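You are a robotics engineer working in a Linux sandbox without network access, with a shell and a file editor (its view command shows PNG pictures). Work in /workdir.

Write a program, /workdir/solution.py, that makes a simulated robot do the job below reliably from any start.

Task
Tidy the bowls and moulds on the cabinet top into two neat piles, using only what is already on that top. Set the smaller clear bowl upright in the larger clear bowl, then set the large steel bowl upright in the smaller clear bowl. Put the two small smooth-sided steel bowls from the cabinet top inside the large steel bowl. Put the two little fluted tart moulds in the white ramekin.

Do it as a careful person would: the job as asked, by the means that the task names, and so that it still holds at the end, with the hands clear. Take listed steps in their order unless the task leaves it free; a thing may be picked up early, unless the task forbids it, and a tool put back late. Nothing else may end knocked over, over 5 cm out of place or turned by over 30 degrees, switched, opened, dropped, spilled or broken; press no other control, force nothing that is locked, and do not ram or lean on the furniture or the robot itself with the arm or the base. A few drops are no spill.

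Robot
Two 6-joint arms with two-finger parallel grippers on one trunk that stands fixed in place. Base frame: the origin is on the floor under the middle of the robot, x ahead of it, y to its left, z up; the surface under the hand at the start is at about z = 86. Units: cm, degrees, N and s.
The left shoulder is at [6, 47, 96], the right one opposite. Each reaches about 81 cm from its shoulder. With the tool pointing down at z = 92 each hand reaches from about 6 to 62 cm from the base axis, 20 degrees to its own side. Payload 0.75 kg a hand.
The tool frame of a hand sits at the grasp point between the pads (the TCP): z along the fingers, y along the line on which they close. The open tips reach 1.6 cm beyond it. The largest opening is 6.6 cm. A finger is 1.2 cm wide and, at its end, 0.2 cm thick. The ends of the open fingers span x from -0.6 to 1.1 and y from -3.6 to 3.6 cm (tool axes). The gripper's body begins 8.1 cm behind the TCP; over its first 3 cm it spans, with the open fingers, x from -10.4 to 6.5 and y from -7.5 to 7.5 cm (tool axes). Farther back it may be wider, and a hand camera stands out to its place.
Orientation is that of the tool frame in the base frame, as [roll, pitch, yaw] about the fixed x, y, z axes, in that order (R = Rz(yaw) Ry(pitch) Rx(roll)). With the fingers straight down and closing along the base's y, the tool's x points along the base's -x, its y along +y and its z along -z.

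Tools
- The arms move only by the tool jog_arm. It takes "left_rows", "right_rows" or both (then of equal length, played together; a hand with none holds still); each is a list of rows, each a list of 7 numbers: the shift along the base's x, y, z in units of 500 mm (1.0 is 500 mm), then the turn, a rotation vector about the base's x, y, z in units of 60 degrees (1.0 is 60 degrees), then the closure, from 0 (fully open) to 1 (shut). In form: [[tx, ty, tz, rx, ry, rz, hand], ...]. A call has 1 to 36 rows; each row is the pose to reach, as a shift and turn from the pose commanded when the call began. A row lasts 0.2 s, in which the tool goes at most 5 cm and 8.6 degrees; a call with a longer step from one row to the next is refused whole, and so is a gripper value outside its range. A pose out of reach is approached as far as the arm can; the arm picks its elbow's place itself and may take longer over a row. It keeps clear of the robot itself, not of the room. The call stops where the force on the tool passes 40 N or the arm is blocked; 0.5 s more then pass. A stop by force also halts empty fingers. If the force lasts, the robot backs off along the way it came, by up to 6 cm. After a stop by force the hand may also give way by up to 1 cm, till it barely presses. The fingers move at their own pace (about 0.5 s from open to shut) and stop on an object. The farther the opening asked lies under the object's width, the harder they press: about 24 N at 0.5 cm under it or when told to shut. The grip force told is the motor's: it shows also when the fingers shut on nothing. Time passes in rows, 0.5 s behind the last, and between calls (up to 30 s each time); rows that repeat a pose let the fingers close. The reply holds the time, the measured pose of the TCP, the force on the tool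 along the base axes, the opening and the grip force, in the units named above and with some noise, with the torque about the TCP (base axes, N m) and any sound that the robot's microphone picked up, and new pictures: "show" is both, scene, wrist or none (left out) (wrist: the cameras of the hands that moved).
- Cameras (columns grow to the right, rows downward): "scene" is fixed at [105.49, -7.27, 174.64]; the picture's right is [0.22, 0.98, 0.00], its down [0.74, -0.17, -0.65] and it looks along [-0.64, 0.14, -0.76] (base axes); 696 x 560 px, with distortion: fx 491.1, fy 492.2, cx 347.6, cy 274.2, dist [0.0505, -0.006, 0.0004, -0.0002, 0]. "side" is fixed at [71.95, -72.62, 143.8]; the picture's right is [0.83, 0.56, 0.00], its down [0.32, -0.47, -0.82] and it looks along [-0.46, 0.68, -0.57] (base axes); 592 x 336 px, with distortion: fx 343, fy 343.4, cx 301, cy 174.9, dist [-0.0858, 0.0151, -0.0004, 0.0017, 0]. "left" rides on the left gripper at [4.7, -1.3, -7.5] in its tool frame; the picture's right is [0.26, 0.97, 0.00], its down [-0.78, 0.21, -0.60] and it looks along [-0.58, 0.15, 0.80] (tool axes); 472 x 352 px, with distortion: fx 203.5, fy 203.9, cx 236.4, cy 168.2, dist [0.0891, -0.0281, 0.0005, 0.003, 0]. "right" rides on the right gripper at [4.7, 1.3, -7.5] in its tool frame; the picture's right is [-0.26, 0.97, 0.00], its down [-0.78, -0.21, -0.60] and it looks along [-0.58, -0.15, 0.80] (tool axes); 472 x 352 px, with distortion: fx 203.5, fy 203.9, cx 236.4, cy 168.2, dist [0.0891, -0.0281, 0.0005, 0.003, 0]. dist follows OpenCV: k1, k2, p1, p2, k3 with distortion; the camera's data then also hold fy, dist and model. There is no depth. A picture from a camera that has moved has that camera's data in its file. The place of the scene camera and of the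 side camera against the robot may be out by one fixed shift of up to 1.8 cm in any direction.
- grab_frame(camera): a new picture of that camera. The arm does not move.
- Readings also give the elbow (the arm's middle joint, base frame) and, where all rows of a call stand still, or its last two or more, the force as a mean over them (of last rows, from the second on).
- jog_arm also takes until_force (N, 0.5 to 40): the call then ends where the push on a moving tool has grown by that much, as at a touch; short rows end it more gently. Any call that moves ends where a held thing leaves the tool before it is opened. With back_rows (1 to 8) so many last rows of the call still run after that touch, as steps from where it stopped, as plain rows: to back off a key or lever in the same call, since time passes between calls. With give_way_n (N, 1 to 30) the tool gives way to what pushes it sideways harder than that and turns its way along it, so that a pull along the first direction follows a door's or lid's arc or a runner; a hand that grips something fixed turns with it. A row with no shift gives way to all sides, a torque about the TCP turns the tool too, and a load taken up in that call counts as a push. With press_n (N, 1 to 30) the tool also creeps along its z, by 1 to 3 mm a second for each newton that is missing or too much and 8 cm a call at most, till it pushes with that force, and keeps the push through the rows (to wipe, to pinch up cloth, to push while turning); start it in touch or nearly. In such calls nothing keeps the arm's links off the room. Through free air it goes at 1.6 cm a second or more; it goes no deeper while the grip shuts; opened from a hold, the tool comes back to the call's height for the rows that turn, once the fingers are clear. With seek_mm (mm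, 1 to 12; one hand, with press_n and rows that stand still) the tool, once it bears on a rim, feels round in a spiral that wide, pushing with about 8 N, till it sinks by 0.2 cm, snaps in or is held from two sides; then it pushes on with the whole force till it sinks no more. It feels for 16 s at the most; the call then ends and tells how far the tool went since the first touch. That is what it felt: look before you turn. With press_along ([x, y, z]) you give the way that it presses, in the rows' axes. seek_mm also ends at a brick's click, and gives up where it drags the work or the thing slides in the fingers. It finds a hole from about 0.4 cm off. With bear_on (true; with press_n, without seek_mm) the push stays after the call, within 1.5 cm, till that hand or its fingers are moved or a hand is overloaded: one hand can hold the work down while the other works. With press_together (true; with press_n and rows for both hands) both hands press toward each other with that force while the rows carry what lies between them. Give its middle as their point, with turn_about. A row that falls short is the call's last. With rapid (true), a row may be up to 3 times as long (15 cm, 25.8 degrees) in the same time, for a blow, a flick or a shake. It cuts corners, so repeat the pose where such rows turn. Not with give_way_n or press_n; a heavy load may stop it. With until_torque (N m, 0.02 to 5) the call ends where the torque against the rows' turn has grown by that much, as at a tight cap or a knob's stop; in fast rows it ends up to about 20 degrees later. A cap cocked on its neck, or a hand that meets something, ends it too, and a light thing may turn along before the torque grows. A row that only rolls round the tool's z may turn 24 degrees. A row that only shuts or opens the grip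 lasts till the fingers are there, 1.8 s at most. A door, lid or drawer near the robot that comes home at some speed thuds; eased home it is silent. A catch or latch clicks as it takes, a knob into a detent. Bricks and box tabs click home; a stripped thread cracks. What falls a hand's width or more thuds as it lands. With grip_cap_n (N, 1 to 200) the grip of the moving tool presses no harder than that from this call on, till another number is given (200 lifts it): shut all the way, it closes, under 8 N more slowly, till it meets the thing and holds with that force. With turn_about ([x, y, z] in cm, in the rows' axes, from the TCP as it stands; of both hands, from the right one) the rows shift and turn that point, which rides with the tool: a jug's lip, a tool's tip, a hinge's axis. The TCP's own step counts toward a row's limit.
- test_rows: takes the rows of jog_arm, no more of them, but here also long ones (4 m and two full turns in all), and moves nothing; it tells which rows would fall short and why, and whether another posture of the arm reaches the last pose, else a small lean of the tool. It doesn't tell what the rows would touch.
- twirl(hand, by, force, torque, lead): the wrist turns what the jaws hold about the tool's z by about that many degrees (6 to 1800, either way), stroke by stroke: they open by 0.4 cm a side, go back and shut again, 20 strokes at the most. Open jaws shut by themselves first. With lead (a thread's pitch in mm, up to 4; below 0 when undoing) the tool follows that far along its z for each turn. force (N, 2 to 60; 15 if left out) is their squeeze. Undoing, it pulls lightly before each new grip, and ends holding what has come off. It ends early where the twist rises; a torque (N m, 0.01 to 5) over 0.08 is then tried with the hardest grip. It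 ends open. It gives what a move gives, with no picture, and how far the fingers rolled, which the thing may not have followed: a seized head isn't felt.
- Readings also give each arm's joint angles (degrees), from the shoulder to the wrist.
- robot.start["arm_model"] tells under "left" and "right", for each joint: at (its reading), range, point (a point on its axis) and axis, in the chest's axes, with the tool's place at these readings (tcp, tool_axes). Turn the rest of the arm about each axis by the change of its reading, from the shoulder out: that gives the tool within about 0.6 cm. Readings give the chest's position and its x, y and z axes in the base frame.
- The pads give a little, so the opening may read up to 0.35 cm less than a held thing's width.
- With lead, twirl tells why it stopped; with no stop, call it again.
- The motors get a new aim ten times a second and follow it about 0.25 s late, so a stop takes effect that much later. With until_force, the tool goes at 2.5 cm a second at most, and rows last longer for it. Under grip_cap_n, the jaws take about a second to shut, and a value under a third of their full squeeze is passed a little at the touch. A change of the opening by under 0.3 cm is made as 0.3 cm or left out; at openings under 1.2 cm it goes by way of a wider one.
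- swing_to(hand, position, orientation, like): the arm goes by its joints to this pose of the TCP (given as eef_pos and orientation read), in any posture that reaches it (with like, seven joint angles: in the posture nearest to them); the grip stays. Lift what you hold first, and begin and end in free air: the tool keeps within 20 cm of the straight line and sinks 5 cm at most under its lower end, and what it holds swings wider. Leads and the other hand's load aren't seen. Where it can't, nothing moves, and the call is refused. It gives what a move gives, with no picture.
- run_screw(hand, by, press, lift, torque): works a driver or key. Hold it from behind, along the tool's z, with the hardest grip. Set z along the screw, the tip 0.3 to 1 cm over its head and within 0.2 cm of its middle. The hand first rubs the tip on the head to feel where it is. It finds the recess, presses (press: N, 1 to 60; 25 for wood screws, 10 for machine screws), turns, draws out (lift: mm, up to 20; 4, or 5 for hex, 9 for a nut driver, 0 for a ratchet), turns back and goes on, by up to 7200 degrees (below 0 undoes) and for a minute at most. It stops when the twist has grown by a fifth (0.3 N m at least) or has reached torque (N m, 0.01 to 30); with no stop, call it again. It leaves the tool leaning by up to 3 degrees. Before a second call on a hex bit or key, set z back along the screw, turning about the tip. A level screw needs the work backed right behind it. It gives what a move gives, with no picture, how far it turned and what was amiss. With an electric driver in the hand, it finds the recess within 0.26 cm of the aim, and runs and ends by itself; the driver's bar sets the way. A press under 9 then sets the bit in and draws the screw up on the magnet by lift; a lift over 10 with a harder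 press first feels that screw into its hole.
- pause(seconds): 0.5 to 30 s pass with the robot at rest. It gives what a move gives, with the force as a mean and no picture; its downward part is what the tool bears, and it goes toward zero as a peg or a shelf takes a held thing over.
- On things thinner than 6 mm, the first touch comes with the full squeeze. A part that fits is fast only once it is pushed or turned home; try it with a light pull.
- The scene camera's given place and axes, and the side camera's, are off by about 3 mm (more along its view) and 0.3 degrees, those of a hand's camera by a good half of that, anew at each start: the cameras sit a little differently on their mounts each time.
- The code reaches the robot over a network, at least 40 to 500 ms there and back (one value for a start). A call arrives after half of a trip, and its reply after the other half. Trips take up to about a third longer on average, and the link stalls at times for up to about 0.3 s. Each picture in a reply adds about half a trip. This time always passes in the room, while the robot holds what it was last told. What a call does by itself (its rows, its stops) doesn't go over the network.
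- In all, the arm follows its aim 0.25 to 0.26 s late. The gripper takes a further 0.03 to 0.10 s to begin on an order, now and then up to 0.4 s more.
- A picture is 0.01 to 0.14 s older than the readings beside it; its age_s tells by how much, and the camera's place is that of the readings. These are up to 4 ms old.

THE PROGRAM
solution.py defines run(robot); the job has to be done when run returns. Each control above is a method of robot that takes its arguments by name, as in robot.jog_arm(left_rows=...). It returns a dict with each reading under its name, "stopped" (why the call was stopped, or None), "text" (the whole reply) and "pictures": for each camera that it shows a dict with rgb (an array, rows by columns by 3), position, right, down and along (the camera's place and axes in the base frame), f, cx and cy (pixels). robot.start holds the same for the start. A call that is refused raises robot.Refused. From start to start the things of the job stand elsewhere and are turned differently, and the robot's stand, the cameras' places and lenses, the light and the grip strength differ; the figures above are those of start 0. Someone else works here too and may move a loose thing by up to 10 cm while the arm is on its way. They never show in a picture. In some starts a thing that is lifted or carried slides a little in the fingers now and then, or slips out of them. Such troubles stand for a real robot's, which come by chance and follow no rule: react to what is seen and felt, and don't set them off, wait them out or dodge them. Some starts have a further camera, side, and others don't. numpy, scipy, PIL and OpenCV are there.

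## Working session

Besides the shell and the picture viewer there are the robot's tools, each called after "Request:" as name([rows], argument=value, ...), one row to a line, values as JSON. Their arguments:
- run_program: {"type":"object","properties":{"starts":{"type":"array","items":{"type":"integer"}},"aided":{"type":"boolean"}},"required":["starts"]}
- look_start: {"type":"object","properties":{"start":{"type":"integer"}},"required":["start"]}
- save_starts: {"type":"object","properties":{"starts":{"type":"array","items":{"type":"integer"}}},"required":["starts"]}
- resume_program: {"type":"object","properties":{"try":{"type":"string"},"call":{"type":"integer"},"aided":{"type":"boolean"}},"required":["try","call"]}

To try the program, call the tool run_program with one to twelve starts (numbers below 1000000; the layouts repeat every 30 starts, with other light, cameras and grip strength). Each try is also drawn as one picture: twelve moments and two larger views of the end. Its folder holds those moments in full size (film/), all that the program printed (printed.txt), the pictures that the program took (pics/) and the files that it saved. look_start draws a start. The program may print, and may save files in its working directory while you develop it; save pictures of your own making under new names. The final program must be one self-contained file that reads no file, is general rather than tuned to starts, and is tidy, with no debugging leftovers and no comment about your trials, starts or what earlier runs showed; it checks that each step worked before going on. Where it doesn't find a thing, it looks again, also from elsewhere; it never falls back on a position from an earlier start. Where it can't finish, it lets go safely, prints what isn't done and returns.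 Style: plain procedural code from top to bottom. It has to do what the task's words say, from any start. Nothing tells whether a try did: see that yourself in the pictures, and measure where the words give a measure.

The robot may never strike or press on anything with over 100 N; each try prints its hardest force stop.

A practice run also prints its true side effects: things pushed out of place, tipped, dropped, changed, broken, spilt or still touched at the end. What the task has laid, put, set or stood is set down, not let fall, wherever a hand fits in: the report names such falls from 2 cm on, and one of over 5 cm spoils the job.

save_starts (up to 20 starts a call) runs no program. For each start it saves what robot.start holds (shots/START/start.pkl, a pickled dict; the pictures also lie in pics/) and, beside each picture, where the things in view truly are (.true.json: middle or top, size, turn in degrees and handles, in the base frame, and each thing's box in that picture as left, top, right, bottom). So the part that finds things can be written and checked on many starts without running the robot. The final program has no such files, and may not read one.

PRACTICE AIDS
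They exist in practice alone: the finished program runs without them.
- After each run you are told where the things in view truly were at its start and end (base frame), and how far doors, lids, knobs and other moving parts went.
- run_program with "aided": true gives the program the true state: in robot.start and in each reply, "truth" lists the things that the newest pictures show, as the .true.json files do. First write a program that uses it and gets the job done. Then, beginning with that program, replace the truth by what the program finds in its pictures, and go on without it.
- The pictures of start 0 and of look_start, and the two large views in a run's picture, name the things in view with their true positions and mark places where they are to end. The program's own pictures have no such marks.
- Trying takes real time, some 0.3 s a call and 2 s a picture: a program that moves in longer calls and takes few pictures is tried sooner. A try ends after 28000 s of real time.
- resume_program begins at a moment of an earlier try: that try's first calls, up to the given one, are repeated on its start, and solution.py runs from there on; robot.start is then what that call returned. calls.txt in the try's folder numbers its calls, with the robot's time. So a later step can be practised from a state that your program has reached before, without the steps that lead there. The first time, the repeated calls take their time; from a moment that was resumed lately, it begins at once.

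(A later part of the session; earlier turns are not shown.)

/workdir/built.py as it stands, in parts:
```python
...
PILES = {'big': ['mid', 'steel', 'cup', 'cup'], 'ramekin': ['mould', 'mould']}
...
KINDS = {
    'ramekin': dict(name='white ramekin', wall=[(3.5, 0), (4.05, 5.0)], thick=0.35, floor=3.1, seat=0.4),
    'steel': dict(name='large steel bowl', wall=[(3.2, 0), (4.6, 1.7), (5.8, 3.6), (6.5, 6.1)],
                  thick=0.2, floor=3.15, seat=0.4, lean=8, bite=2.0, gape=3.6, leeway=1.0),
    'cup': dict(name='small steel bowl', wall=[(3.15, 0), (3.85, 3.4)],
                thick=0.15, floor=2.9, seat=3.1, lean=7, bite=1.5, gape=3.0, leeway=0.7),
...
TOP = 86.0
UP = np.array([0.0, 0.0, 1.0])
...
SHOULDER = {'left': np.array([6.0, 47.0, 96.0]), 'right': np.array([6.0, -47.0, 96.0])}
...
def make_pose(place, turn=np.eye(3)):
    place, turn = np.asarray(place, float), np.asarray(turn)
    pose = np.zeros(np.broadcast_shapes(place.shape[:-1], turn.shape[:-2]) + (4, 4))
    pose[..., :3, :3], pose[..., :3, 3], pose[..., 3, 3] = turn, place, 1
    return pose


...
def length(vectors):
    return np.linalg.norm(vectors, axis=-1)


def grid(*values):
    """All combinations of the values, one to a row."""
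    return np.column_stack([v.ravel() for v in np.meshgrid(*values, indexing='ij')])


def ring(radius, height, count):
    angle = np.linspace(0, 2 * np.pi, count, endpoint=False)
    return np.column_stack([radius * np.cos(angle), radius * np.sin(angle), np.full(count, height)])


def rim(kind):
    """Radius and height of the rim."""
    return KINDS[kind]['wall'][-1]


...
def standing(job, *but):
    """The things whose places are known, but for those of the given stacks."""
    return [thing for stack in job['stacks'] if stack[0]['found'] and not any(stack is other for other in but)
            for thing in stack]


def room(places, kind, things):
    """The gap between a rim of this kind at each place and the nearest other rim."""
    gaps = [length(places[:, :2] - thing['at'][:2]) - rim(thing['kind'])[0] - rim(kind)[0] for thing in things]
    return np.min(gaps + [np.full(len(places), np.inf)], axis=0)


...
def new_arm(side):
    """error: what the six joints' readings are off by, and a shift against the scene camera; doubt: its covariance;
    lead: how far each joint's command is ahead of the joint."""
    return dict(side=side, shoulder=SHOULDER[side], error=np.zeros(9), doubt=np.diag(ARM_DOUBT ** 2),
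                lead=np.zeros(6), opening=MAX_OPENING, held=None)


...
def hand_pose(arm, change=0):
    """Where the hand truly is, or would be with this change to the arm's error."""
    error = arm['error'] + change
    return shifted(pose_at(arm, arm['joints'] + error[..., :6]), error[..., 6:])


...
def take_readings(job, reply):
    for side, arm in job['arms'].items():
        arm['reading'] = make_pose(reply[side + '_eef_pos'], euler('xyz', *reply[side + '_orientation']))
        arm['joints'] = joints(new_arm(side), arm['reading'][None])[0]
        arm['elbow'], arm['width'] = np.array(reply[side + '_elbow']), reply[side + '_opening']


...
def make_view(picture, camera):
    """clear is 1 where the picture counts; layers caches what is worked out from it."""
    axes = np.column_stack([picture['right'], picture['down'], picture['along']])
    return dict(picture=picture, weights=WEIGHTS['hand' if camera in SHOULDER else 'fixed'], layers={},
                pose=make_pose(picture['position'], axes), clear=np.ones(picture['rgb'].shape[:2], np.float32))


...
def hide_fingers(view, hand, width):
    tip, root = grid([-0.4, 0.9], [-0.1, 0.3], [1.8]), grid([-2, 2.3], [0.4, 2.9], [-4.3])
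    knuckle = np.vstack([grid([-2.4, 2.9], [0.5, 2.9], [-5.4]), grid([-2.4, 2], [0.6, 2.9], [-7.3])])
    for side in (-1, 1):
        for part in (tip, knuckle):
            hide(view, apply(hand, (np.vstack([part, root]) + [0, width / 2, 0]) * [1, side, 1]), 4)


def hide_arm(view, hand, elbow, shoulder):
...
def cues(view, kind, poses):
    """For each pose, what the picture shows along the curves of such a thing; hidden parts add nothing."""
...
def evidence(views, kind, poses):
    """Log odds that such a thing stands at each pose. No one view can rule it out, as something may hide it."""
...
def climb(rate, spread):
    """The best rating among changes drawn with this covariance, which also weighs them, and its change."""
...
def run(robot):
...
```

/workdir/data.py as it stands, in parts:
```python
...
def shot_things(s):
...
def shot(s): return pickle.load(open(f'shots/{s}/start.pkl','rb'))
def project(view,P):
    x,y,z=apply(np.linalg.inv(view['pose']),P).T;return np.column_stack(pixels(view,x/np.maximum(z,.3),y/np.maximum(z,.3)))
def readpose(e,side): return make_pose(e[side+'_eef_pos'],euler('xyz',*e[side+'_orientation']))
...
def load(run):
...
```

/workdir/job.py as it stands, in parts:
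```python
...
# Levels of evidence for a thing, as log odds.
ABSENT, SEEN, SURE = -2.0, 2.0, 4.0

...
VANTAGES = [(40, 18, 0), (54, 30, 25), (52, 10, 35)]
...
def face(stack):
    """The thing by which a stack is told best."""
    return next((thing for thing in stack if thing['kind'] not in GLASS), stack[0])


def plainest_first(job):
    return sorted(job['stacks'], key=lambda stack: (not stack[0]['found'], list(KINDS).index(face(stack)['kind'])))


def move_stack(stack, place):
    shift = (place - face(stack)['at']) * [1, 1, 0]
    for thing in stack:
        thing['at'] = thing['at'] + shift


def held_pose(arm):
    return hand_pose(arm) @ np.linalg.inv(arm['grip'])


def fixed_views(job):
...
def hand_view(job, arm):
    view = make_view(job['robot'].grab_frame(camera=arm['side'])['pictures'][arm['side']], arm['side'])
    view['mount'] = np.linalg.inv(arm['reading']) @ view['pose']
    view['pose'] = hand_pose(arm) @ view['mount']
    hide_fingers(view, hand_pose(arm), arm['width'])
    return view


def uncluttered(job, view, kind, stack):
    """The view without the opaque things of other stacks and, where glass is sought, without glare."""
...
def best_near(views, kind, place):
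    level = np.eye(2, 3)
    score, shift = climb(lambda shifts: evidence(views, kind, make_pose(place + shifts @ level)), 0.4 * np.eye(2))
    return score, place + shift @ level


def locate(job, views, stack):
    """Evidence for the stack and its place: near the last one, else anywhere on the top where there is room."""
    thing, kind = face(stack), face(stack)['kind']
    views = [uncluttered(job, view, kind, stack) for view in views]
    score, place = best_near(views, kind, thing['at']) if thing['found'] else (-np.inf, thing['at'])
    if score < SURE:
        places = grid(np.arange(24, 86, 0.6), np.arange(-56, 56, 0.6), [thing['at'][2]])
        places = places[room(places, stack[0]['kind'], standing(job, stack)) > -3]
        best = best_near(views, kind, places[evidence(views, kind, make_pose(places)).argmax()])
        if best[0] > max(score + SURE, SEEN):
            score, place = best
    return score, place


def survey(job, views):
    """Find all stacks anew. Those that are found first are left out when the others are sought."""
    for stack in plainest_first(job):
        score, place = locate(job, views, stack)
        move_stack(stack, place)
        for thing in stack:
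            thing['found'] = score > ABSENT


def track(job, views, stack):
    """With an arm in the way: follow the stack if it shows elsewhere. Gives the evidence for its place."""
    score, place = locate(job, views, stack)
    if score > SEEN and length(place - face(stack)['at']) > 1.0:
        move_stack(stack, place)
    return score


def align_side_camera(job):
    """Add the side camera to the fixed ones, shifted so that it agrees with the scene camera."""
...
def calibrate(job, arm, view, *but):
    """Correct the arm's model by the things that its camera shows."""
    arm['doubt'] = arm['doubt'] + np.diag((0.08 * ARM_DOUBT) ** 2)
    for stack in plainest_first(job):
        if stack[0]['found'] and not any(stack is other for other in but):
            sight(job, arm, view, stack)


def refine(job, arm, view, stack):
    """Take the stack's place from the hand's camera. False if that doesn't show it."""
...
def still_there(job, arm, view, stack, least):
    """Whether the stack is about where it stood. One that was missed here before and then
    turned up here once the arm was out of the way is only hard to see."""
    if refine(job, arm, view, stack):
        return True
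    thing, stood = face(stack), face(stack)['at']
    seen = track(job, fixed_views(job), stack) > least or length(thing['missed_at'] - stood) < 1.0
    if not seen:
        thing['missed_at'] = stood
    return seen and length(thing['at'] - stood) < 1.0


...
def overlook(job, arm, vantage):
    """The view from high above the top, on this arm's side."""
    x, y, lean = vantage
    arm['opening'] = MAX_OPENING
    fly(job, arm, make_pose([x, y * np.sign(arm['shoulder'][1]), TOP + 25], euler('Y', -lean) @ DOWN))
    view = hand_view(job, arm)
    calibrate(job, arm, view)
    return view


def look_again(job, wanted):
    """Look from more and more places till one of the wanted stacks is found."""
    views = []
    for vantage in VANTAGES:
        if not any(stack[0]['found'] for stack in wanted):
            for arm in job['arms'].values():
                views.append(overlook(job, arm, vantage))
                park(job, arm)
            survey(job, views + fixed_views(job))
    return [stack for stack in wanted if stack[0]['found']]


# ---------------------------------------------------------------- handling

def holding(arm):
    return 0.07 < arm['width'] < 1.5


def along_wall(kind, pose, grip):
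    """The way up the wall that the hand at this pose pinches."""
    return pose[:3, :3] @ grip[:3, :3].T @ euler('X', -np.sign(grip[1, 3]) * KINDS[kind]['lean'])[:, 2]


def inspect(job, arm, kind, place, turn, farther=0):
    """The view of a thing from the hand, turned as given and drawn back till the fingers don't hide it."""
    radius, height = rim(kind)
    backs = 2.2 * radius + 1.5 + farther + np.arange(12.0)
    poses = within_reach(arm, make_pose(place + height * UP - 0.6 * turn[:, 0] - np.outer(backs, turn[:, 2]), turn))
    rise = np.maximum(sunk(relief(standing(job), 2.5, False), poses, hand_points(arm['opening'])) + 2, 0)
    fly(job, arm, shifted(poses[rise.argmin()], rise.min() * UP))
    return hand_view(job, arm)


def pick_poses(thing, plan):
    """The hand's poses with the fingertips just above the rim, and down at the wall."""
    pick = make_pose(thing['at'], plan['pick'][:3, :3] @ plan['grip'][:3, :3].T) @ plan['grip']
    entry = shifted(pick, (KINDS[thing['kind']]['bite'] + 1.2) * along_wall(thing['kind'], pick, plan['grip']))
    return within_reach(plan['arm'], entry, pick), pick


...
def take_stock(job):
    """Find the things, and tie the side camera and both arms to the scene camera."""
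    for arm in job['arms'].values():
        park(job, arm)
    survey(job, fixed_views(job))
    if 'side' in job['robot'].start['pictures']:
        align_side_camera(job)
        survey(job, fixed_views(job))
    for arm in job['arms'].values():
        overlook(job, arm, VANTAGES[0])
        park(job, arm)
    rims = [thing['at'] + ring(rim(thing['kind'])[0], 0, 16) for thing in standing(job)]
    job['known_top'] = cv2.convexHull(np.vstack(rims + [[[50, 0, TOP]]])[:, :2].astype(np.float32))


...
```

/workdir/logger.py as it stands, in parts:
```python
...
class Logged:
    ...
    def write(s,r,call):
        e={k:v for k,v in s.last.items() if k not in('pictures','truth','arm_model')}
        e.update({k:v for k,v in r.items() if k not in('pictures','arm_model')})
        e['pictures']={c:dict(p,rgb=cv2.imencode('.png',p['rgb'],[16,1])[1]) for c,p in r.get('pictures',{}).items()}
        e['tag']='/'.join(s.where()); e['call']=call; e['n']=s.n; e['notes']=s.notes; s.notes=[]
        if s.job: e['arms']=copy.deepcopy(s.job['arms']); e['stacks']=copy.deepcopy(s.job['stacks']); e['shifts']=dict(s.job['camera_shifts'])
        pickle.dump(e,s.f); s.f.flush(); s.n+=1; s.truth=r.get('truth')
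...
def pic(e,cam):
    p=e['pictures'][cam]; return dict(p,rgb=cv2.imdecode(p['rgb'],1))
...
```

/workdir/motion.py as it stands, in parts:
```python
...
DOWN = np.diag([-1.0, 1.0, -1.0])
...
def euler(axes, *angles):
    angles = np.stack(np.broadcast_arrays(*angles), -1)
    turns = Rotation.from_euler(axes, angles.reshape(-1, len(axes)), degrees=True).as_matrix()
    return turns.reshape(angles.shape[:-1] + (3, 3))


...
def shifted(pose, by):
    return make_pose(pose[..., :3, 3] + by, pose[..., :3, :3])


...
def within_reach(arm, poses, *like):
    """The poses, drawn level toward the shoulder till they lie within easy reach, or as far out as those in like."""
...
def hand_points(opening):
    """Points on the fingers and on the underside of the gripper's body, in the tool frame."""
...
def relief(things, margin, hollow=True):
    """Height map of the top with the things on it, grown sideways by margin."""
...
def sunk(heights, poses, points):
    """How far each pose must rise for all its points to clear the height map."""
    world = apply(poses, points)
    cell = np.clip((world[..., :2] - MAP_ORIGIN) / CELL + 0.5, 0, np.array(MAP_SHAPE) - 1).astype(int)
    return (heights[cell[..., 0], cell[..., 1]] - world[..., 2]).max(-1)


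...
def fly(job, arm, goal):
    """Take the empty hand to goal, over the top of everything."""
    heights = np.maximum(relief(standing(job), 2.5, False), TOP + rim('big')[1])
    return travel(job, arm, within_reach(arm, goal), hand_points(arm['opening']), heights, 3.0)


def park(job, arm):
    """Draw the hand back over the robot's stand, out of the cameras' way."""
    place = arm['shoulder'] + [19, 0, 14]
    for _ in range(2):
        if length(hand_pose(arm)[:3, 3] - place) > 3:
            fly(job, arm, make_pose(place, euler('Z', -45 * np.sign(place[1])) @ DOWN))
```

```bash
cd /workdir; export OMP_NUM_THREADS=1 OPENBLAS_NUM_THREADS=1; cat > t_find.py <<'E'
from data import *
import job as J
class Fake:
    def __init__(s,S): s.start=S
    def grab_frame(s,camera): return dict(pictures=s.start['pictures'])
def test(s):
    S=shot(s);T=shot_things(s)
    kinds = [kind for base, contents in PILES.items() for kind in [base] + contents]
    job = dict(robot=Fake(S),arms={side: new_arm(side) for side in SHOULDER}, camera_shifts={'scene': np.zeros(3)},
               stacks=[[dict(kind=kind, at=TOP * UP, found=False, missed_at=np.inf, tries=0)] for kind in kinds])
    take_readings(job,S);t0=time.time()
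    J.survey(job,J.fixed_views(job))
    if 'side' in S['pictures']:
        J.align_side_camera(job);J.survey(job,J.fixed_views(job))
    dt=time.time()-t0
    views=J.fixed_views(job);o=[]
    F=[x[0] for x in job['stacks'] if x[0]['found']]
    sh=np.median([d for d in (min((f['at']-t['at'] for f in F if f['kind']==t['kind']),key=length,default=np.ones(3)*9) for t in T) if length(d)<3],0)
    errs=[]
    for t in T:
        d=min((length(f['at']-t['at']-sh) for f in F if f['kind']==t['kind']),default=99);errs.append(d)
        if d>1.0:
            st=next(x for x in job['stacks'] if x[0]['kind']==t['kind'] and (not x[0]['found'] or min(length(x[0]['at']-u['at']-sh) for u in T if u['kind']==t['kind'])>1))
            vs=[uncluttered(job,v,t['kind'],st) for v in views]
            o.append(f"MISS {t['kind']} {t['at'][:2]} d{d:.1f} "+' '.join(f"[vis {cues(v,t['kind'],make_pose([t['at']+sh]))[0,0]:.2f} sc {best_near([v],t['kind'],t['at']+sh)[0]:.1f}]" for v in vs))
    for f in F:
        d=min((length(f['at']-t['at']-sh) for t in T if f['kind']==t['kind']),default=99)
        if d>1.0: o.append(f"FALSE {f['kind']} {f['at'][:2]} d{d:.1f}")
    return s,len(T),'side' in job['camera_shifts'],dt,o,errs
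if __name__=='__main__':
    from multiprocessing import Pool
    R=Pool(2).map(test,list(eval(sys.argv[1])))
    for s,n,side,dt,o,errs in R:
        if o or not side: print(s,n,'' if side else 'NOSIDE',' | '.join(o))
    e=np.concatenate([r[5] for r in R]);print('bad starts',sum(bool(r[4]) for r in R),'of',len(R),'time',np.mean([r[3] for r in R]),'err',np.percentile(e[e<1],[50,90,99]))
E
time python3 t_find.py "range(1020,1140)"
```

```text
1022 8 NOSIDE 
1026 8 NOSIDE 
1030 8  MISS cup [37.9 13.1] d99.0 [vis 1.00 sc -0.8] [vis 0.78 sc -1.5] | MISS cup [42.  35.7] d99.0 [vis 1.00 sc 1.7] [vis 0.42 sc -0.1] | MISS big [58.  3.] d99.0 [vis 1.00 sc -0.4] [vis 0.94 sc 1.1]
1035 8 NOSIDE MISS mould [42.1 -3.9] d25.0 [vis 1.00 sc -2.8] | MISS big [58. -2.] d99.0 [vis 0.97 sc 1.5]
1036 8 NOSIDE 
1042 8 NOSIDE 
1045 8 NOSIDE 
1048 8 NOSIDE 
1051 8 NOSIDE 
1056 8 NOSIDE 
1057 8 NOSIDE MISS mould [33.6 -2.4] d33.9 [vis 1.00 sc 1.7]
1064 8 NOSIDE MISS mould [ 36.4 -35.5] d34.6 [vis 1.00 sc 1.3]
1065 8  MISS mid [71.8 20.7] d99.0 [vis 0.78 sc -2.9] [vis 1.00 sc 2.3]
1070 8 NOSIDE 
1076 8 NOSIDE 
1078 8 NOSIDE 
1081 8  MISS mould [ 40.  -42.8] d36.8 [vis 1.00 sc 1.4] [vis 0.47 sc 0.0]
1086 8 NOSIDE 
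1091 8 NOSIDE 
1098 8  MISS cup [36.  11.4] d14.9 [vis 1.00 sc -0.0] [vis 1.00 sc -5.0]
1103 8 NOSIDE 
1105 8 NOSIDE 
1106 8 NOSIDE 
1107 8  MISS big [55.4 -2. ] d99.0 [vis 0.90 sc -1.0] [vis 0.75 sc 3.3]
1109 8 NOSIDE 
1111 8 NOSIDE 
1122 8 NOSIDE 
1124 8  MISS cup [36.5 28.3] d17.8 [vis 1.00 sc 2.9] [vis 1.00 sc -4.1]
1128 8 NOSIDE MISS cup [36.  11.4] d14.7 [vis 1.00 sc -4.3]
1132 8 NOSIDE MISS mould [35.3 -0.7] d17.8 [vis 1.00 sc 1.9]
1133 8  MISS mid [62.9 25.7] d99.0 [vis 1.00 sc -1.2] [vis 0.94 sc -3.2]
1137 8 NOSIDE MISS steel [ 56.8 -23.9] d1.2 [vis 1.00 sc 9.3] | FALSE steel [ 57.12 -24.32] d1.2
bad starts 13 of 120 time 1.730003555615743 err [0.19 0.41 0.64]
real	1m45.112s
user	3m24.148s
sys	0m1.842s
```

```bash
cd /workdir; export OMP_NUM_THREADS=1 OPENBLAS_NUM_THREADS=1; cat > v_miss.py <<'E'
from data import *
ims=[]
for s in eval(sys.argv[1]):
    S=shot(s);v=make_view(S['pictures']['scene'],'scene');T=shot_things(s)
    P=project(v,np.vstack([t['at']+ring(rim(t['kind'])[0],z,16) for t in T for z in(0,rim(t['kind'])[1])]))
    a,b=np.maximum(P.min(0)-15,0).astype(int),(P.max(0)+15).astype(int)
    im=v['picture']['rgb'][a[1]:b[1],a[0]:b[0],::-1];k=min(640/im.shape[1],380/im.shape[0])
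    im=cv2.resize(im,None,fx=k,fy=k,interpolation=cv2.INTER_CUBIC);c=np.zeros((380,640,3),np.uint8);c[:im.shape[0],:im.shape[1]]=im[:380,:640]
    cv2.putText(c,str(s),(5,20),0,.7,(0,255,255),2);ims.append(c)
while len(ims)%2: ims.append(ims[0]*0)
cv2.imwrite('v/a.png',np.vstack([np.hstack(ims[i:i+2]) for i in range(0,len(ims),2)]))
E
python3 v_miss.py "[1030,1035,1065,1107,1128,1133]"
```

```text
(no output)
```

View /workdir/v/a.png

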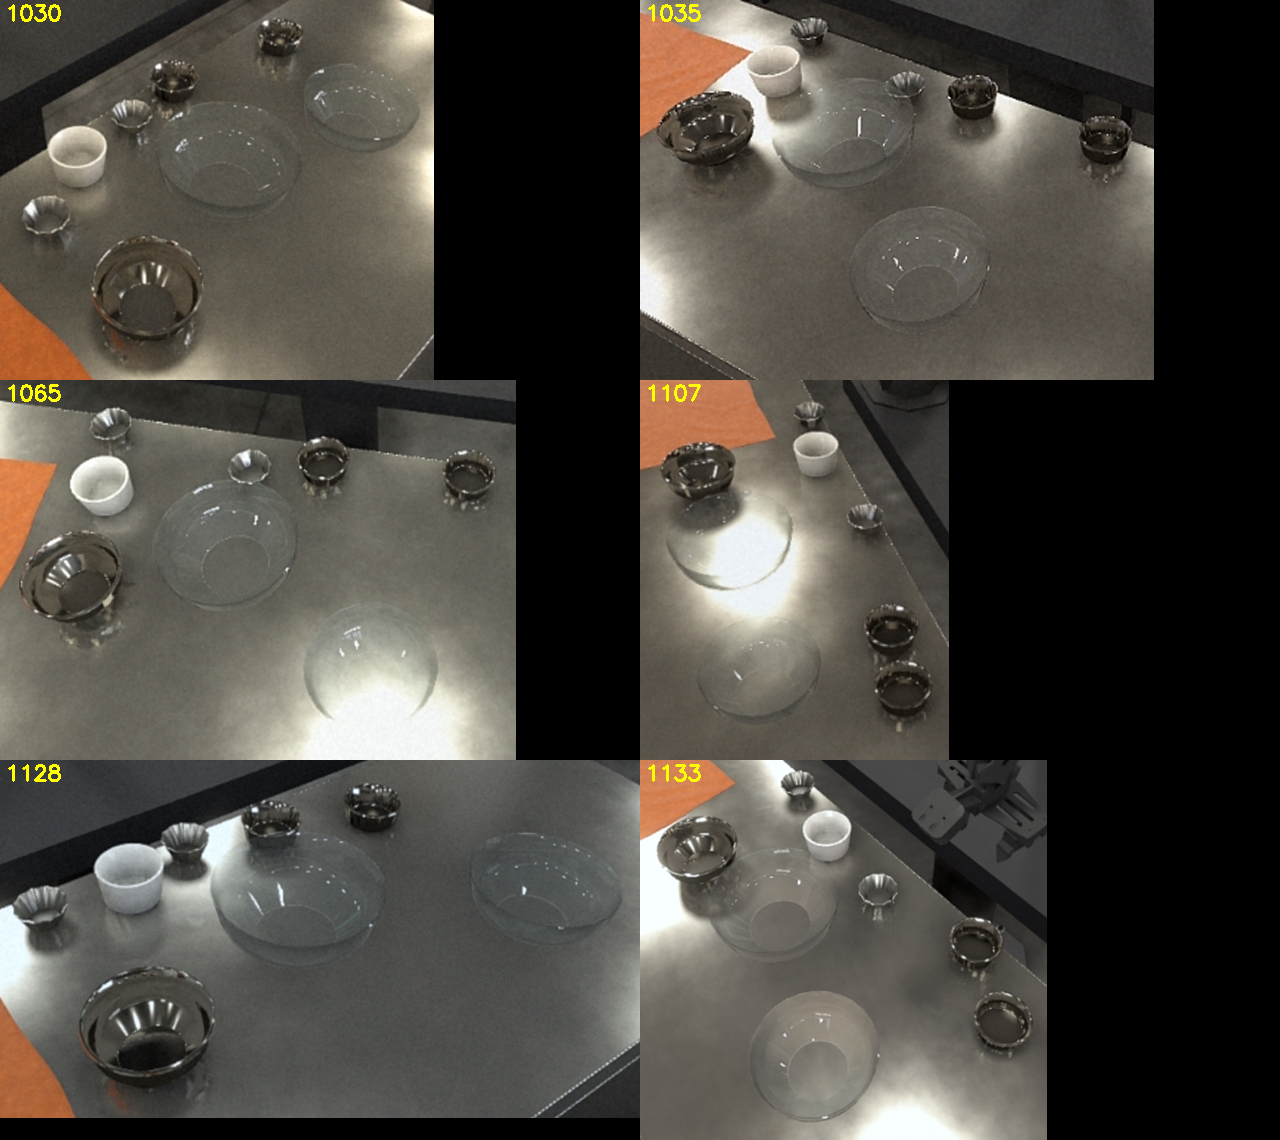

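```bash
cd /workdir; export OMP_NUM_THREADS=1 OPENBLAS_NUM_THREADS=1; cat > t_z.py <<'E'
from data import *
def test(s):
    S=shot(s);T=shot_things(s);v=make_view(S['pictures']['scene'],'scene')
    for sd in SHOULDER: hide_arm(v,readpose(S,sd),np.array(S[sd+'_elbow']),SHOULDER[sd])
    job=dict(arms={},stacks=[[dict(t,found=True)] for t in T])
    U=[uncluttered(job,v,st[0]['kind'],st) for st in job['stacks']]
    sc,sh=climb(lambda x:sum(evidence([u],t['kind'],make_pose(t['at']+x*[1,1,0])) for u,t in zip(U,T)),np.diag([2,2,.1]));sh[2]=0
    c=v['pose'][:3,3];out=[]
    for dz in(-2,-1,0,1,2):
        row=[]
        for u,t in zip(U,T):
            p=t['at']+sh;ray=(c-p)/(c-p)[2]
            row.append(best_near([u],t['kind'],p+ray*dz)[0])
        out.append(row)
    return s,[t['kind'] for t in T],np.array(out),c
if __name__=='__main__':
    from multiprocessing import Pool
    R=Pool(2).map(test,list(eval(sys.argv[1])))
    G={k:[] for k in KINDS}
    for s,K,o,c in R:
        b=o.sum(1).argmax()
        if s in(1030,1035,1065,1107,1128,1133): print(s,c,b-2,dict(zip(K,zip(o[2].round(1).tolist(),o[b].round(1).tolist()))))
        for k,x,y in zip(K,o[2],o[b]): G[k].append((x,y))
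    print(np.bincount([o.sum(1).argmax() for _,_,o,_ in R]))
    for k in G: print(k,np.percentile(G[k],[1,5,10,50],axis=0).T)
E
time python3 t_z.py "range(1020,1140)"
```

```text
1030 [ 95.27 -47.4  158.53] 0 {'mid': (5.7, 5.7), 'steel': (6.7, 6.7), 'cup': (1.7, 1.7), 'mould': (7.7, 7.7), 'ramekin': (10.4, 10.4), 'big': (-0.4, -0.4)}
1035 [114.61  60.1  168.54] 1 {'mid': (2.9, 3.9), 'steel': (5.7, 6.1), 'cup': (7.7, 8.3), 'mould': (6.3, 7.1), 'ramekin': (7.1, 6.8), 'big': (6.1, 6.3)}
1065 [106.62  29.07 186.1 ] 2 {'mid': (-3.0, -3.0), 'steel': (9.7, 10.9), 'cup': (7.7, 8.8), 'mould': (6.6, 6.7), 'ramekin': (13.5, 12.7), 'big': (15.2, 14.5)}
1107 [ 62.32  87.5  174.41] 1 {'mid': (1.7, 0.9), 'steel': (1.1, 0.9), 'cup': (5.3, 5.7), 'mould': (7.1, 7.8), 'ramekin': (8.8, 8.3), 'big': (-0.9, -0.0)}
1128 [106.4  -39.41 153.2 ] 0 {'mid': (4.2, 4.2), 'steel': (9.1, 9.1), 'cup': (4.3, 4.3), 'mould': (9.2, 9.2), 'ramekin': (10.2, 10.2), 'big': (8.4, 8.4)}
1133 [ 77.55  55.42 172.53] 2 {'mid': (-1.2, 0.8), 'steel': (5.8, 6.8), 'cup': (6.2, 8.0), 'mould': (9.5, 10.3), 'ramekin': (12.8, 12.0), 'big': (6.9, 6.5)}
[ 0  0 12 81 27]
ramekin [[ 2.5   8.26  9.39 13.11]
 [ 2.16  7.84  8.7  12.54]]
steel [[ 1.24  2.8   5.71 10.58]
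 [ 1.21  3.34  6.48 11.74]]
cup [[-0.21  3.64  4.94  8.45]
 [ 0.54  3.8   5.34  9.4 ]]
mould [[1.38 2.37 3.27 7.24]
 [1.41 2.63 3.84 7.63]]
big [[-0.29  2.31  6.33 13.72]
 [-0.34  3.22  6.37 13.74]]
mid [[-0.71  2.86  5.49 13.26]
 [ 0.79  3.6   5.19 12.77]]
real	0m35.105s
user	1m7.285s
sys	0m0.952s
```

```bash
cd /workdir; export OMP_NUM_THREADS=1 OPENBLAS_NUM_THREADS=1; cat > t_false.py <<'E'
from data import *
from scipy.ndimage import maximum_filter
def truefalse(v,T,sh,step=.3):
    job=dict(arms={},stacks=[[dict(t,found=True,at=t['at']+sh)] for t in T]);out=[]
    for st in job['stacks']:
        k=st[0]['kind'];u=uncluttered(job,v,k,st)
        P=grid(np.arange(24,86,step),np.arange(-56,56,step),[86.]);P=P[room(P,k,standing(job,st))>-3]
        F=np.vstack([cues(u,k,make_pose(P[i:i+1500])) for i in range(0,len(P),1500)]);e=np.logaddexp(F@u['weights'][k],-5)
        far=(length(P-st[0]['at'])>2.5)&(F[:,0]>.4)
        f=best_near([u],k,P[far][e[far].argmax()]) if far.any() else (-5,P[0])
        out.append((k,cues(u,k,make_pose([st[0]['at']]))[0,0],best_near([u],k,st[0]['at'])[0],f[0],f[1],st[0]['at']))
    return out
def test(s):
    S=shot(s);T=shot_things(s);v=make_view(S['pictures']['scene'],'scene')
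    for sd in SHOULDER: hide_arm(v,readpose(S,sd),np.array(S[sd+'_elbow']),SHOULDER[sd])
    job=dict(arms={},stacks=[[dict(t,found=True)] for t in T])
    U=[uncluttered(job,v,st[0]['kind'],st) for st in job['stacks']]
    sc,sh=climb(lambda x:sum(evidence([u],t['kind'],make_pose(t['at']+x*[1,1,0])) for u,t in zip(U,T)),np.diag([2,2,.1]));sh[2]=0
    return [(s,)+o for o in truefalse(v,T,sh)]
def show(R):
    for k in KINDS:
        A=np.array([r[2:5] for r in R if r[1]==k]);seen=A[:,0]>.6
        print(k,len(A),seen.sum(),'true',np.percentile(A[seen,1],[0,2,5,10,50]),'false',np.percentile(A[:,2],[50,90,98,100]),'false>true',(A[seen,2]>A[seen,1]).sum())
    for r in sorted(R,key=lambda r:-r[4])[:12]: print(r[0],r[1],np.array(r[2:5]),r[5][:2],r[6][:2])
if __name__=='__main__':
    from multiprocessing import Pool
    show(sum(Pool(2).map(test,list(eval(sys.argv[1]))),[]))
E
time python3 t_false.py "range(1020,1140)"
cat > t_over.py <<'E'
from t_false import *
def test(run):
    L=load(run);out=[]
    for e in L[:-1]:
        for side in SHOULDER:
            if side in e['pictures'] and 'take_stock/overlook' in e['tag']:
                arm=dict(e['arms'][side],error=L[e['n']+1]['arms'][side]['error'])
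                v=make_view(pic(e,side),side);v['pose']=hand_pose(arm)@np.linalg.inv(arm['reading'])@v['pose'];hide_fingers(v,hand_pose(arm),arm['width'])
                T=[s[0] for s in e['stacks'] if s[0]['found']]
                out+=[(run[5:]+side[0],)+o for o in truefalse(v,T,np.zeros(3))]
    return out
if __name__=='__main__':
    from multiprocessing import Pool
    show(sum(Pool(2).map(test,sorted(glob.glob('runs/01[12]*'))),[]))
E
time python3 t_over.py
```

```text
ramekin 120 120 true [ 1.36  6.1   8.26  9.39 13.13] false [-3.63  7.13  8.13  8.65] false>true 1
steel 120 120 true [ 0.67  2.03  2.6   5.71 10.58] false [-4.75  3.27  9.37 10.9 ] false>true 0
cup 240 240 true [-4.35  2.11  3.64  4.83  8.45] false [-3.84 -1.26  2.66  9.22] false>true 1
mould 240 239 true [-2.74  1.68  2.36  3.38  7.22] false [-1.7   0.47  3.67  5.28] false>true 1
big 120 120 true [-0.84  0.26  2.27  5.47 13.57] false [-4.97 -4.27 -3.58 -1.76] false>true 0
mid 120 120 true [-2.97  1.59  2.86  5.49 13.26] false [-4.98 -3.67  1.94  6.91] false>true 1
1109 steel [ 1.   18.27 10.9 ] [ 60.4  -20.44] [ 60.43 -20.23]
1116 steel [ 1.   18.13 10.65] [ 58.63 -18.3 ] [ 58.64 -18.18]
1094 steel [ 1.   15.85  9.47] [ 51.18 -20.69] [ 51.01 -20.33]
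1072 cup [ 1.   15.54  9.22] [36.1  21.59] [35.75 21.8 ]
1044 steel [ 1.   18.05  9.19] [ 52.61 -19.09] [ 52.53 -18.78]
1112 ramekin [ 1.   13.61  8.65] [37.89 -8.83] [38.38 -8.54]
1129 ramekin [ 1.   15.64  8.23] [ 33.93 -13.08] [ 33.72 -12.87]
1028 steel [ 1.   15.02  8.19] [ 66.55 -17.7 ] [ 66.03 -17.74]
1135 ramekin [ 1.   14.39  8.17] [ 34.23 -15.  ] [ 33.9  -14.68]
1021 ramekin [ 1.   15.77  8.06] [ 41.79 -18.65] [ 41.49 -18.84]
1085 ramekin [ 0.68 15.5   7.89] [ 49.32 -24.55] [ 49.13 -24.67]
1117 ramekin [ 1.   14.74  7.72] [ 35.9  -22.95] [ 35.72 -22.78]
ramekin 48 13 true [ 6.09  6.24  6.47  7.01 10.51] false [-4.88 -2.54  3.65  6.09] false>true 0
steel 46 23 true [-2.08 -1.83 -1.47 -1.04  2.49] false [-4.95 -4.54 -3.48 -3.2 ] false>true 0
cup 96 30 true [-5.   -2.44  0.43  2.68  8.  ] false [-4.4  -3.53 -1.73  1.37] false>true 1
mould 96 28 true [-3.02 -0.92  1.07  2.04  6.06] false [-2.93 -0.93  0.29  0.55] false>true 0
big 48 5 true [-1.76 -1.54 -1.2  -0.64  2.75] false [-4.99 -3.94 -1.13 -1.07] false>true 1
mid 48 19 true [-5.   -5.   -5.   -5.    1.56] false [-4.96 -4.66  0.05  8.59] false>true 5
011_start63l mid [ 0.86 16.51  8.59] [55.91 25.25] [55.98 25.53]
011_start80l ramekin [ 0.81 14.13  6.09] [43.02  1.73] [42.97  1.84]
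012_start78r ramekin [ 0.56 10.9   3.49] [ 36.02 -10.77] [ 36.05 -10.54]
011_start63l cup [0.44 8.67 1.37] [34.06 15.16] [33.88 15.14]
012_start78r mould [0.   0.01 0.55] [ 35.98 -16.68] [32.3  -0.63]
011_start60r mould [0.   0.01 0.29] [ 83.83 -11.94] [33.05 -6.65]
011_start60r mould [1.   9.23 0.29] [ 83.83 -11.94] [ 34.08 -37.34]
012_start74r mould [ 0.    0.01 -0.1 ] [ 85.1  -11.88] [31.78 -2.04]
012_start74r mould [ 1.    9.66 -0.1 ] [ 85.1  -11.88] [ 36.35 -36.58]
011_start73l mould [ 0.    0.01 -0.25] [34.51 15.06] [ 36.51 -29.63]
011_start73l mould [ 1.    6.2  -0.25] [34.51 15.06] [39.81  7.61]
011_start80l mid [ 0.5   6.62 -0.5 ] [61.72 38.47] [62.11 38.52]
real	4m24.671s
user	8m36.877s
sys	0m0.943s

real	1m34.116s
user	3m1.976s
sys	0m0.939s
```

```bash
cd /workdir; export OMP_NUM_THREADS=1 OPENBLAS_NUM_THREADS=1; python3 - <<'E'
from data import *
W,Pos,Neg,C=pickle.load(open('w_fixed.pkl','rb'))
for cam in('scene','side'):
    A=np.array([v for k,v in C.items() if k[-1]==cam and isinstance(k[0],int)]);print(cam,len(A),A.mean(0),A.std(0))
for k in W: print(k,len(Pos[k]),W[k])
W,Pos,Neg,C=pickle.load(open('w_hand.pkl','rb'))
for k in W:
    sp=np.array([(p[0]@W[k]).max() for p in Pos[k]]);print(k,len(sp),np.percentile(sp,[1,5,10,25,50]))
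E
cat build.py; cat dev.py | head -40; cat mkw.py
```

```text
scene 40 [ 0.03 -0.06  0.44  0.02  0.08  0.02] [0.56 0.57 0.34 0.13 0.1  0.14]
side 40 [-0.01 -0.1   0.14  0.08  0.1   0.05] [0.51 0.5  0.24 0.08 0.1  0.08]
ramekin 520 [-27.48  19.41   1.65   5.69  -1.47  19.92   9.02   8.89   4.54  -1.75   2.47   7.83  -4.39  -2.72   1.01   1.8   -2.23   3.3   -5.02   1.63]
steel 486 [-28.74  10.01  10.97  -0.54  -5.21   6.53  11.13   3.46   2.28   9.89   7.71  -5.86  -3.8   -0.65   5.47   0.21  -9.25  -1.08  -1.64  -6.59]
cup 508 [-27.1    8.71  11.97  -0.3   -4.6    6.97  10.47   1.88   1.48  -6.17   0.14  -2.04  -0.04   6.54   7.45  -2.37 -11.87   2.15   3.28 -12.73]
mould 802 [-24.18  13.26  13.56  -0.53  -6.    14.42  10.31   9.99   6.29 -17.62   4.46   8.47  -2.17  11.75   5.42   0.24  -1.51   1.27  -0.62 -14.03]
big 174 [-40.01  29.16  15.4    0.36  -2.89  19.54  12.14  -2.64   3.34   1.29   2.25   4.61   1.57   4.36   9.65   3.5   23.12  -5.89  -5.63 -14.57]
mid 169 [-39.61  31.5   13.49   1.49  -3.09  21.43  15.79  -2.46   1.59  -2.82   7.21   8.07   1.09   4.81   8.45  -1.05  23.68  -6.56 -18.91  -9.78]
ramekin 205 [-1.65  0.56  1.84  4.8   7.38]
steel 269 [-6.71 -2.03  1.16  5.72  9.24]
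cup 387 [-3.59  0.23  2.01  3.72  5.84]
mould 390 [-5.13 -2.05  0.17  2.74  5.77]
big 74 [-10.    -5.15  -3.32  -0.51   1.88]
mid 157 [-6.12 -3.55 -2.13  0.73  3.15]
import re,sys,shutil
m=open('motion.py').read();s=open('sight.py').read();j=open('job.py').read();w=open('weights.py').read()
cut=lambda t:(t[:t.index('# -----')],t[t.index('# -----'):])
(mh,mb),(sh,sb),(jh,jb)=cut(m),cut(s),cut(j)
strip=lambda h:'\n'.join(l for l in h.split('\n') if not l.startswith('from ')).strip('\n')
out='\n\n'.join([mh.rstrip('\n'),strip(jh),strip(sh),w.strip('\n')])+'\n\n\n'+'\n\n\n'.join(x.strip('\n') for x in(mb,sb,jb))+'\n'
open('built.py','w').write(out)
shutil.copy('built.py' if sys.argv[1:]==['final'] else 'dev_solution.py','solution.py')
print(len(out.split('\n')),'lines; longest',max(map(len,out.split('\n'))))
import numpy as np, pickle, time
from scipy.spatial.transform import Rotation as Rot
np.set_printoptions(precision=2,suppress=True,linewidth=200)
LOG=[]; S={}
SH={'left':np.array([6,47,96.]),'right':np.array([6,-47,96.])}
def init(robot): S['robot']=robot; S['r']=robot.start; LOG.append(robot.start)
def pose(side):
    r=S['r']
    return np.array(r[side+'_eef_pos']), Rot.from_euler('xyz',r[side+'_orientation'],degrees=True).as_matrix()
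def move(side,p,R,op,show=None,step=3.0,hold=1,quiet=False,**kw):
    p0,R0=pose(side)
    cl=float(np.clip(1-op/6.6,0,1))
    dp=np.array(p)-p0; rv=np.degrees(Rot.from_matrix(R@R0.T).as_rotvec())
    n=int(max(1,np.ceil(np.linalg.norm(dp)/step),np.ceil(np.linalg.norm(rv)/7)))
    rows=[list(dp*k/n/50)+list(rv*k/n/60)+[cl] for k in list(range(1,n+1))+[n]*hold]
    a={side+'_rows':rows}
    if show:a['show']=show
    t0=time.time(); c0=S['r']['clock']; r=S['robot'].jog_arm(**a,**kw); S['r']=r; r['cmd']=(side,dp,rv,op); r['dt']=(time.time()-t0,r['clock']-c0)
    p1,R1=pose(side)
    if not quiet or r['stopped']: print(len(LOG),side,'at',p1,'err',p1-p,np.round(np.degrees(Rot.from_matrix(R1@R.T).as_rotvec()),1),'F',r[side+'_ft_force'],r['stopped'],r[side+'_opening'],r[side+'_finger_force'],[ (k,r[k]) for k in r if 'sound' in k or 'hear' in k or 'micro' in k])
    LOG.append(r)
    return r
def goto(side,p,R,op,tol=0.25,**kw):
    move(side,p,R,op,quiet=True,**kw)
    for k in range(3):
        if np.linalg.norm(pose(side)[0]-p)<tol: break
        move(side,p,R,op,quiet=True)
    print(len(LOG),'goto',k,pose(side)[0],pose(side)[0]-p)
def grip(side,op,show=None,**kw):
    p,R=pose(side); return move(side,p,R,op,hold=3,show=show,**kw)
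def snap(cam):
    t0=time.time(); g=S['robot'].grab_frame(camera=cam); print('snap',cam,round(time.time()-t0,1)); r=dict(S['r']); r.pop('cmd',None); r['pictures']=g['pictures']; r['truth']=g.get('truth'); LOG.append(r); S['r']=r
def tool(u,tilt,flip=1,twist=0):
    t=np.radians(tilt)
    z=u*np.sin(t)+np.array([0,0,-np.cos(t)])
    y=flip*(u*np.cos(t)+np.array([0,0,np.sin(t)]))
    return np.column_stack([np.cross(y,z),y,z])@Rot.from_euler('y',twist,degrees=True).as_matrix()
KIND={20.0:'big',17.0:'mid',13.0:'steel',8.0:'ram',7.6:'cup',6.4:'mould'}
def objs(kind):
    return [t for t in S['r']['truth'] if 'centre' in t and 'size' in t and KIND.get(t['size'][0])==kind]
import pickle,numpy as np
s='''# What each cue counts toward the log odds of a thing. For its outline, near rim, inner wall and inner
# floor in turn: being in sight, an edge along it, texture, light. Then, across the outline: the step in
# tint, the step in light and its size, and the texture outside. There is a set for the fixed cameras, one
# for the hands' cameras, and one for a hand's look at the topmost thing in a pile.
WEIGHTS = {
'''
for m in('fixed','hand','nested'):
    W=pickle.load(open(f'w_{m}.pkl','rb'))[0];s+=f"    '{m}': {{\n"
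    for k,w in W.items(): s+=f"        '{k}': [{', '.join(str(int(x)) for x in np.round(w))}],\n"
    s+='    },\n'
open('weights.py','w').write(s+'}\n');print(s)
```

```bash
cd /workdir; export OMP_NUM_THREADS=1 OPENBLAS_NUM_THREADS=1; mkdir -p keep/src013; cp motion.py sight.py job.py weights.py w_*.pkl keep/src013/
python3 - <<'E'
s=open('job.py').read()
def rep(a,b):
    global s
    assert s.count(a)==1,a
    s=s.replace(a,b)
rep("ABSENT, SEEN, SURE = -2.0, 2.0, 4.0","HINT, ABSENT, SEEN, SURE = -4.5, -2.0, 2.0, 4.0")
rep('''def locate(job, views, stack):
    """Evidence for the stack and its place: near the last one, else anywhere on the top where there is room."""
    thing, kind = face(stack), face(stack)['kind']
    views = [uncluttered(job, view, kind, stack) for view in views]
    score, place = best_near(views, kind, thing['at']) if thing['found'] else (-np.inf, thing['at'])
    if score < SURE:
        places = grid(np.arange(24, 86, 0.6), np.arange(-56, 56, 0.6), [thing['at'][2]])
        places = places[room(places, stack[0]['kind'], standing(job, stack)) > -3]
        best = best_near(views, kind, places[evidence(views, kind, make_pose(places)).argmax()])
        if best[0] > max(score + SURE, SEEN):
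''','''def best_anywhere(job, views, stack):
    """Evidence for the stack and its place, among all places that the views show and where there is room."""
    thing, kind, fine = face(stack), face(stack)['kind'], [-0.45, -0.15, 0.15, 0.45]
    cells = grid(np.arange(24, 86, 1.2), np.arange(-56, 56, 1.2), [thing['at'][2]])
    shown = np.max([cues(view, kind, make_pose(cells))[:, 0] for view in views], axis=0) > 0.35
    cells = cells[shown & (room(cells, stack[0]['kind'], standing(job, stack)) > -3)]
    if not len(cells):
        return -np.inf, thing['at']
    places = (cells[:, None] + grid(fine, fine, [0])).reshape(-1, 3)
    return best_near(views, kind, places[evidence(views, kind, make_pose(places)).argmax()])


def locate(job, views, stack):
    """Evidence for the stack and its place: near the last one, unless it shows far better elsewhere."""
    thing, kind = face(stack), face(stack)['kind']
    views = [uncluttered(job, view, kind, stack) for view in views]
    score, place = best_near(views, kind, thing['at']) if thing['found'] else (-np.inf, thing['at'])
    if score < SURE:
        best = best_anywhere(job, views, stack)
        if best[0] > max(score + SURE, SEEN):
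''')
rep('''def survey(job, views):
    """Find all stacks anew. Those that are found first are left out when the others are sought."""
    for stack in plainest_first(job):
        score, place = locate(job, views, stack)
        move_stack(stack, place)
        for thing in stack:
            thing['found'] = score > ABSENT
''','''def survey(job, views):
    """Find all stacks anew. Those that are found first are left out when the others are sought.
    One that doesn't show counts as lost once a hand has missed it at its place, too."""
    for stack in plainest_first(job):
        score, place = locate(job, views, stack)
        if score > ABSENT:
            move_stack(stack, place)
        if score > ABSENT or missed_here(stack):
            set_found(stack, score > ABSENT)
''')
rep('''def held_pose(arm):''','''def set_found(stack, found):
    for thing in stack:
        thing['found'] = found


def missed_here(stack):
    return length(face(stack)['missed_at'] - face(stack)['at']) < 1.0


def held_pose(arm):''')
rep('''    thing, stood = face(stack), face(stack)['at']
    seen = track(job, fixed_views(job), stack) > least or length(thing['missed_at'] - stood) < 1.0
''','''    thing, stood = face(stack), face(stack)['at']
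    seen = track(job, fixed_views(job), stack) > least or missed_here(stack)
''')
rep('''    calibrate(job, arm, view)
    return view


def look_again(job, wanted):
    """Look from more and more places till one of the wanted stacks is found."""
    views = []
    for vantage in VANTAGES:
        if not any(stack[0]['found'] for stack in wanted):
            for arm in job['arms'].values():
                views.append(overlook(job, arm, vantage))
                park(job, arm)
            survey(job, views + fixed_views(job))
    return [stack for stack in wanted if stack[0]['found']]
''','''    calibrate(job, arm, view)
    park(job, arm)
    return view


def inspect(job, arm, kind, place, turn, farther=0):
    """The view of a thing from the hand, turned as given and drawn back till the fingers don't hide it."""
    radius, height = rim(kind)
    backs = 2.2 * radius + 1.5 + farther + np.arange(12.0)
    poses = within_reach(arm, make_pose(place + height * UP - 0.6 * turn[:, 0] - np.outer(backs, turn[:, 2]), turn))
    rise = np.maximum(sunk(relief(standing(job), 2.5, False), poses, hand_points(arm['opening'])) + 2, 0)
    fly(job, arm, shifted(poses[rise.argmin()], rise.min() * UP))
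    return hand_view(job, arm)


def look_closely(job, stack, place, lean, farther):
    """Count the stack as found if the nearer hand's camera shows it at this place."""
    arm = min(job['arms'].values(), key=lambda arm: length(place - arm['shoulder']))
    x, y, _ = place - arm['shoulder']
    view = inspect(job, arm, face(stack)['kind'], place, euler('ZY', np.degrees(np.arctan2(y, x)), -lean) @ DOWN, farther)
    move_stack(stack, place)
    set_found(stack, refine(job, arm, view, stack))
    park(job, arm)


def look_again(job, wanted):
    """Till one of the wanted stacks is found, look from more and more places, and closely where a view hints at it."""
    stack, kind = wanted[0], face(wanted[0])['kind']
    for vantage in VANTAGES:
        if any(each[0]['found'] for each in wanted):
            break
        views = [overlook(job, arm, vantage) for arm in job['arms'].values()] + fixed_views(job)
        hints = [best_anywhere(job, [uncluttered(job, view, kind, stack)], stack) for view in views]
        for rank, (score, place) in enumerate(sorted(hints, key=lambda hint: -hint[0])):
            if score > HINT and not stack[0]['found']:
                look_closely(job, stack, place, vantage[2], 2 + 2 * rank)
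    return [each for each in wanted if each[0]['found']]
''')
a=s.rindex('def inspect(');b=s.index('def pick_poses')
s=s[:a]+s[b:]
rep('''        overlook(job, arm, VANTAGES[0])
        park(job, arm)
''','''        overlook(job, arm, VANTAGES[0])
    for stack in plainest_first(job):
        look_again(job, [stack])
''')
open('job.py','w').write(s)
E
grep -n "def inspect" job.py; cat dev_solution.py; (time python3 t_find.py "range(1020,1140)") 2>&1 | grep -v "NOSIDE $"
```

```text
225:def inspect(job, arm, kind, place, turn, farther=0):
import sys; sys.path.insert(0,'/workdir')
import importlib.util, logger
def run(robot):
    spec=importlib.util.spec_from_file_location('built','/workdir/built.py');B=importlib.util.module_from_spec(spec);spec.loader.exec_module(B)
    R=logger.Logged(robot)
    logger.watched(B,R,'climb sight best_near locate measure_grip plan_step pick_up put_down lower carry join_pile'.split())
    try: B.run(R)
    finally: R.write({},None)
1030 8  MISS cup [37.9 13.1] d99.0 [vis 1.00 sc -0.8] [vis 0.78 sc -1.5] | MISS cup [42.  35.7] d99.0 [vis 1.00 sc 1.7] [vis 0.42 sc -0.1] | MISS big [58.  3.] d99.0 [vis 1.00 sc -0.4] [vis 0.94 sc 1.2]
1035 8 NOSIDE MISS mould [42.1 -3.9] d25.0 [vis 1.00 sc -2.8] | MISS big [58. -2.] d99.0 [vis 0.97 sc 1.5]
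1057 8 NOSIDE MISS mould [33.6 -2.4] d34.0 [vis 1.00 sc 1.7]
1064 8 NOSIDE MISS mould [ 36.4 -35.5] d34.6 [vis 1.00 sc 1.3]
1065 8  MISS mid [71.8 20.7] d99.0 [vis 0.78 sc -2.9] [vis 1.00 sc 2.3]
1081 8  MISS mould [ 40.  -42.8] d36.9 [vis 1.00 sc 1.4] [vis 0.47 sc 0.0]
1098 8  MISS cup [36.  11.4] d15.0 [vis 1.00 sc -0.0] [vis 1.00 sc -5.0]
1107 8  MISS big [55.4 -2. ] d99.0 [vis 0.90 sc -0.9] [vis 0.76 sc 2.9]
1124 8  MISS cup [36.5 28.3] d17.8 [vis 1.00 sc 2.9] [vis 1.00 sc -4.2]
1128 8 NOSIDE MISS cup [36.  11.4] d14.7 [vis 1.00 sc -4.3]
1132 8 NOSIDE MISS mould [35.3 -0.7] d17.8 [vis 1.00 sc 1.9]
1133 8  MISS mid [62.9 25.7] d99.0 [vis 1.00 sc -1.2] [vis 0.94 sc -3.1]
1137 8 NOSIDE MISS steel [ 56.8 -23.9] d1.2 [vis 1.00 sc 9.3] | FALSE steel [ 57.11 -24.34] d1.2
bad starts 13 of 120 time 4.398953086137771 err [0.2  0.42 0.64]

real	4m27.045s
user	8m40.682s
sys	0m1.927s
```

Request:
save_starts(starts=[1140,1141,1142,1143,1144,1145,1146,1147,1148,1149,1150,1151,1152,1153,1154,1155,1156,1157,1158,1159])

```text
shots/1140: start.pkl, pics/000_scene.true.json, pics/000_right.true.json, pics/000_left.true.json, pics/000_side.true.json
shots/1141: start.pkl, pics/000_scene.true.json, pics/000_right.true.json, pics/000_left.true.json, pics/000_side.true.json
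shots/1142: start.pkl, pics/000_scene.true.json, pics/000_right.true.json, pics/000_left.true.json, pics/000_side.true.json
shots/1143: start.pkl, pics/000_scene.true.json, pics/000_right.true.json, pics/000_left.true.json, pics/000_side.true.json
shots/1144: start.pkl, pics/000_scene.true.json, pics/000_right.true.json, pics/000_left.true.json, pics/000_side.true.json
shots/1145: start.pkl, pics/000_scene.true.json, pics/000_right.true.json, pics/000_left.true.json, pics/000_side.true.json
shots/1146: start.pkl, pics/000_scene.true.json, pics/000_right.true.json, pics/000_left.true.json, pics/000_side.true.json
shots/1147: start.pkl, pics/000_scene.true.json, pics/000_right.true.json, pics/000_left.true.json, pics/000_side.true.json
shots/1148: start.pkl, pics/000_scene.true.json, pics/000_right.true.json, pics/000_left.true.json, pics/000_side.true.json
shots/1149: start.pkl, pics/000_scene.true.json, pics/000_right.true.json, pics/000_left.true.json, pics/000_side.true.json
shots/1150: start.pkl, pics/000_scene.true.json, pics/000_right.true.json, pics/000_left.true.json, pics/000_side.true.json
shots/1151: start.pkl, pics/000_scene.true.json, pics/000_right.true.json, pics/000_left.true.json, pics/000_side.true.json
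shots/1152: start.pkl, pics/000_scene.true.json, pics/000_right.true.json, pics/000_left.true.json, pics/000_side.true.json
shots/1153: start.pkl, pics/000_scene.true.json, pics/000_right.true.json, pics/000_left.true.json, pics/000_side.true.json
shots/1154: start.pkl, pics/000_scene.true.json, pics/000_right.true.json, pics/000_left.true.json, pics/000_side.true.json
shots/1155: start.pkl, pics/000_scene.true.json, pics/000_right.true.json, pics/000_left.true.json, pics/000_side.true.json
shots/1156: start.pkl, pics/000_scene.true.json, pics/000_right.true.json, pics/000_left.true.json, pics/000_side.true.json
shots/1157: start.pkl, pics/000_scene.true.json, pics/000_right.true.json, pics/000_left.true.json, pics/000_side.true.json
shots/1158: start.pkl, pics/000_scene.true.json, pics/000_right.true.json, pics/000_left.true.json, pics/000_side.true.json
shots/1159: start.pkl, pics/000_scene.true.json, pics/000_right.true.json, pics/000_left.true.json, pics/000_side.true.json
```

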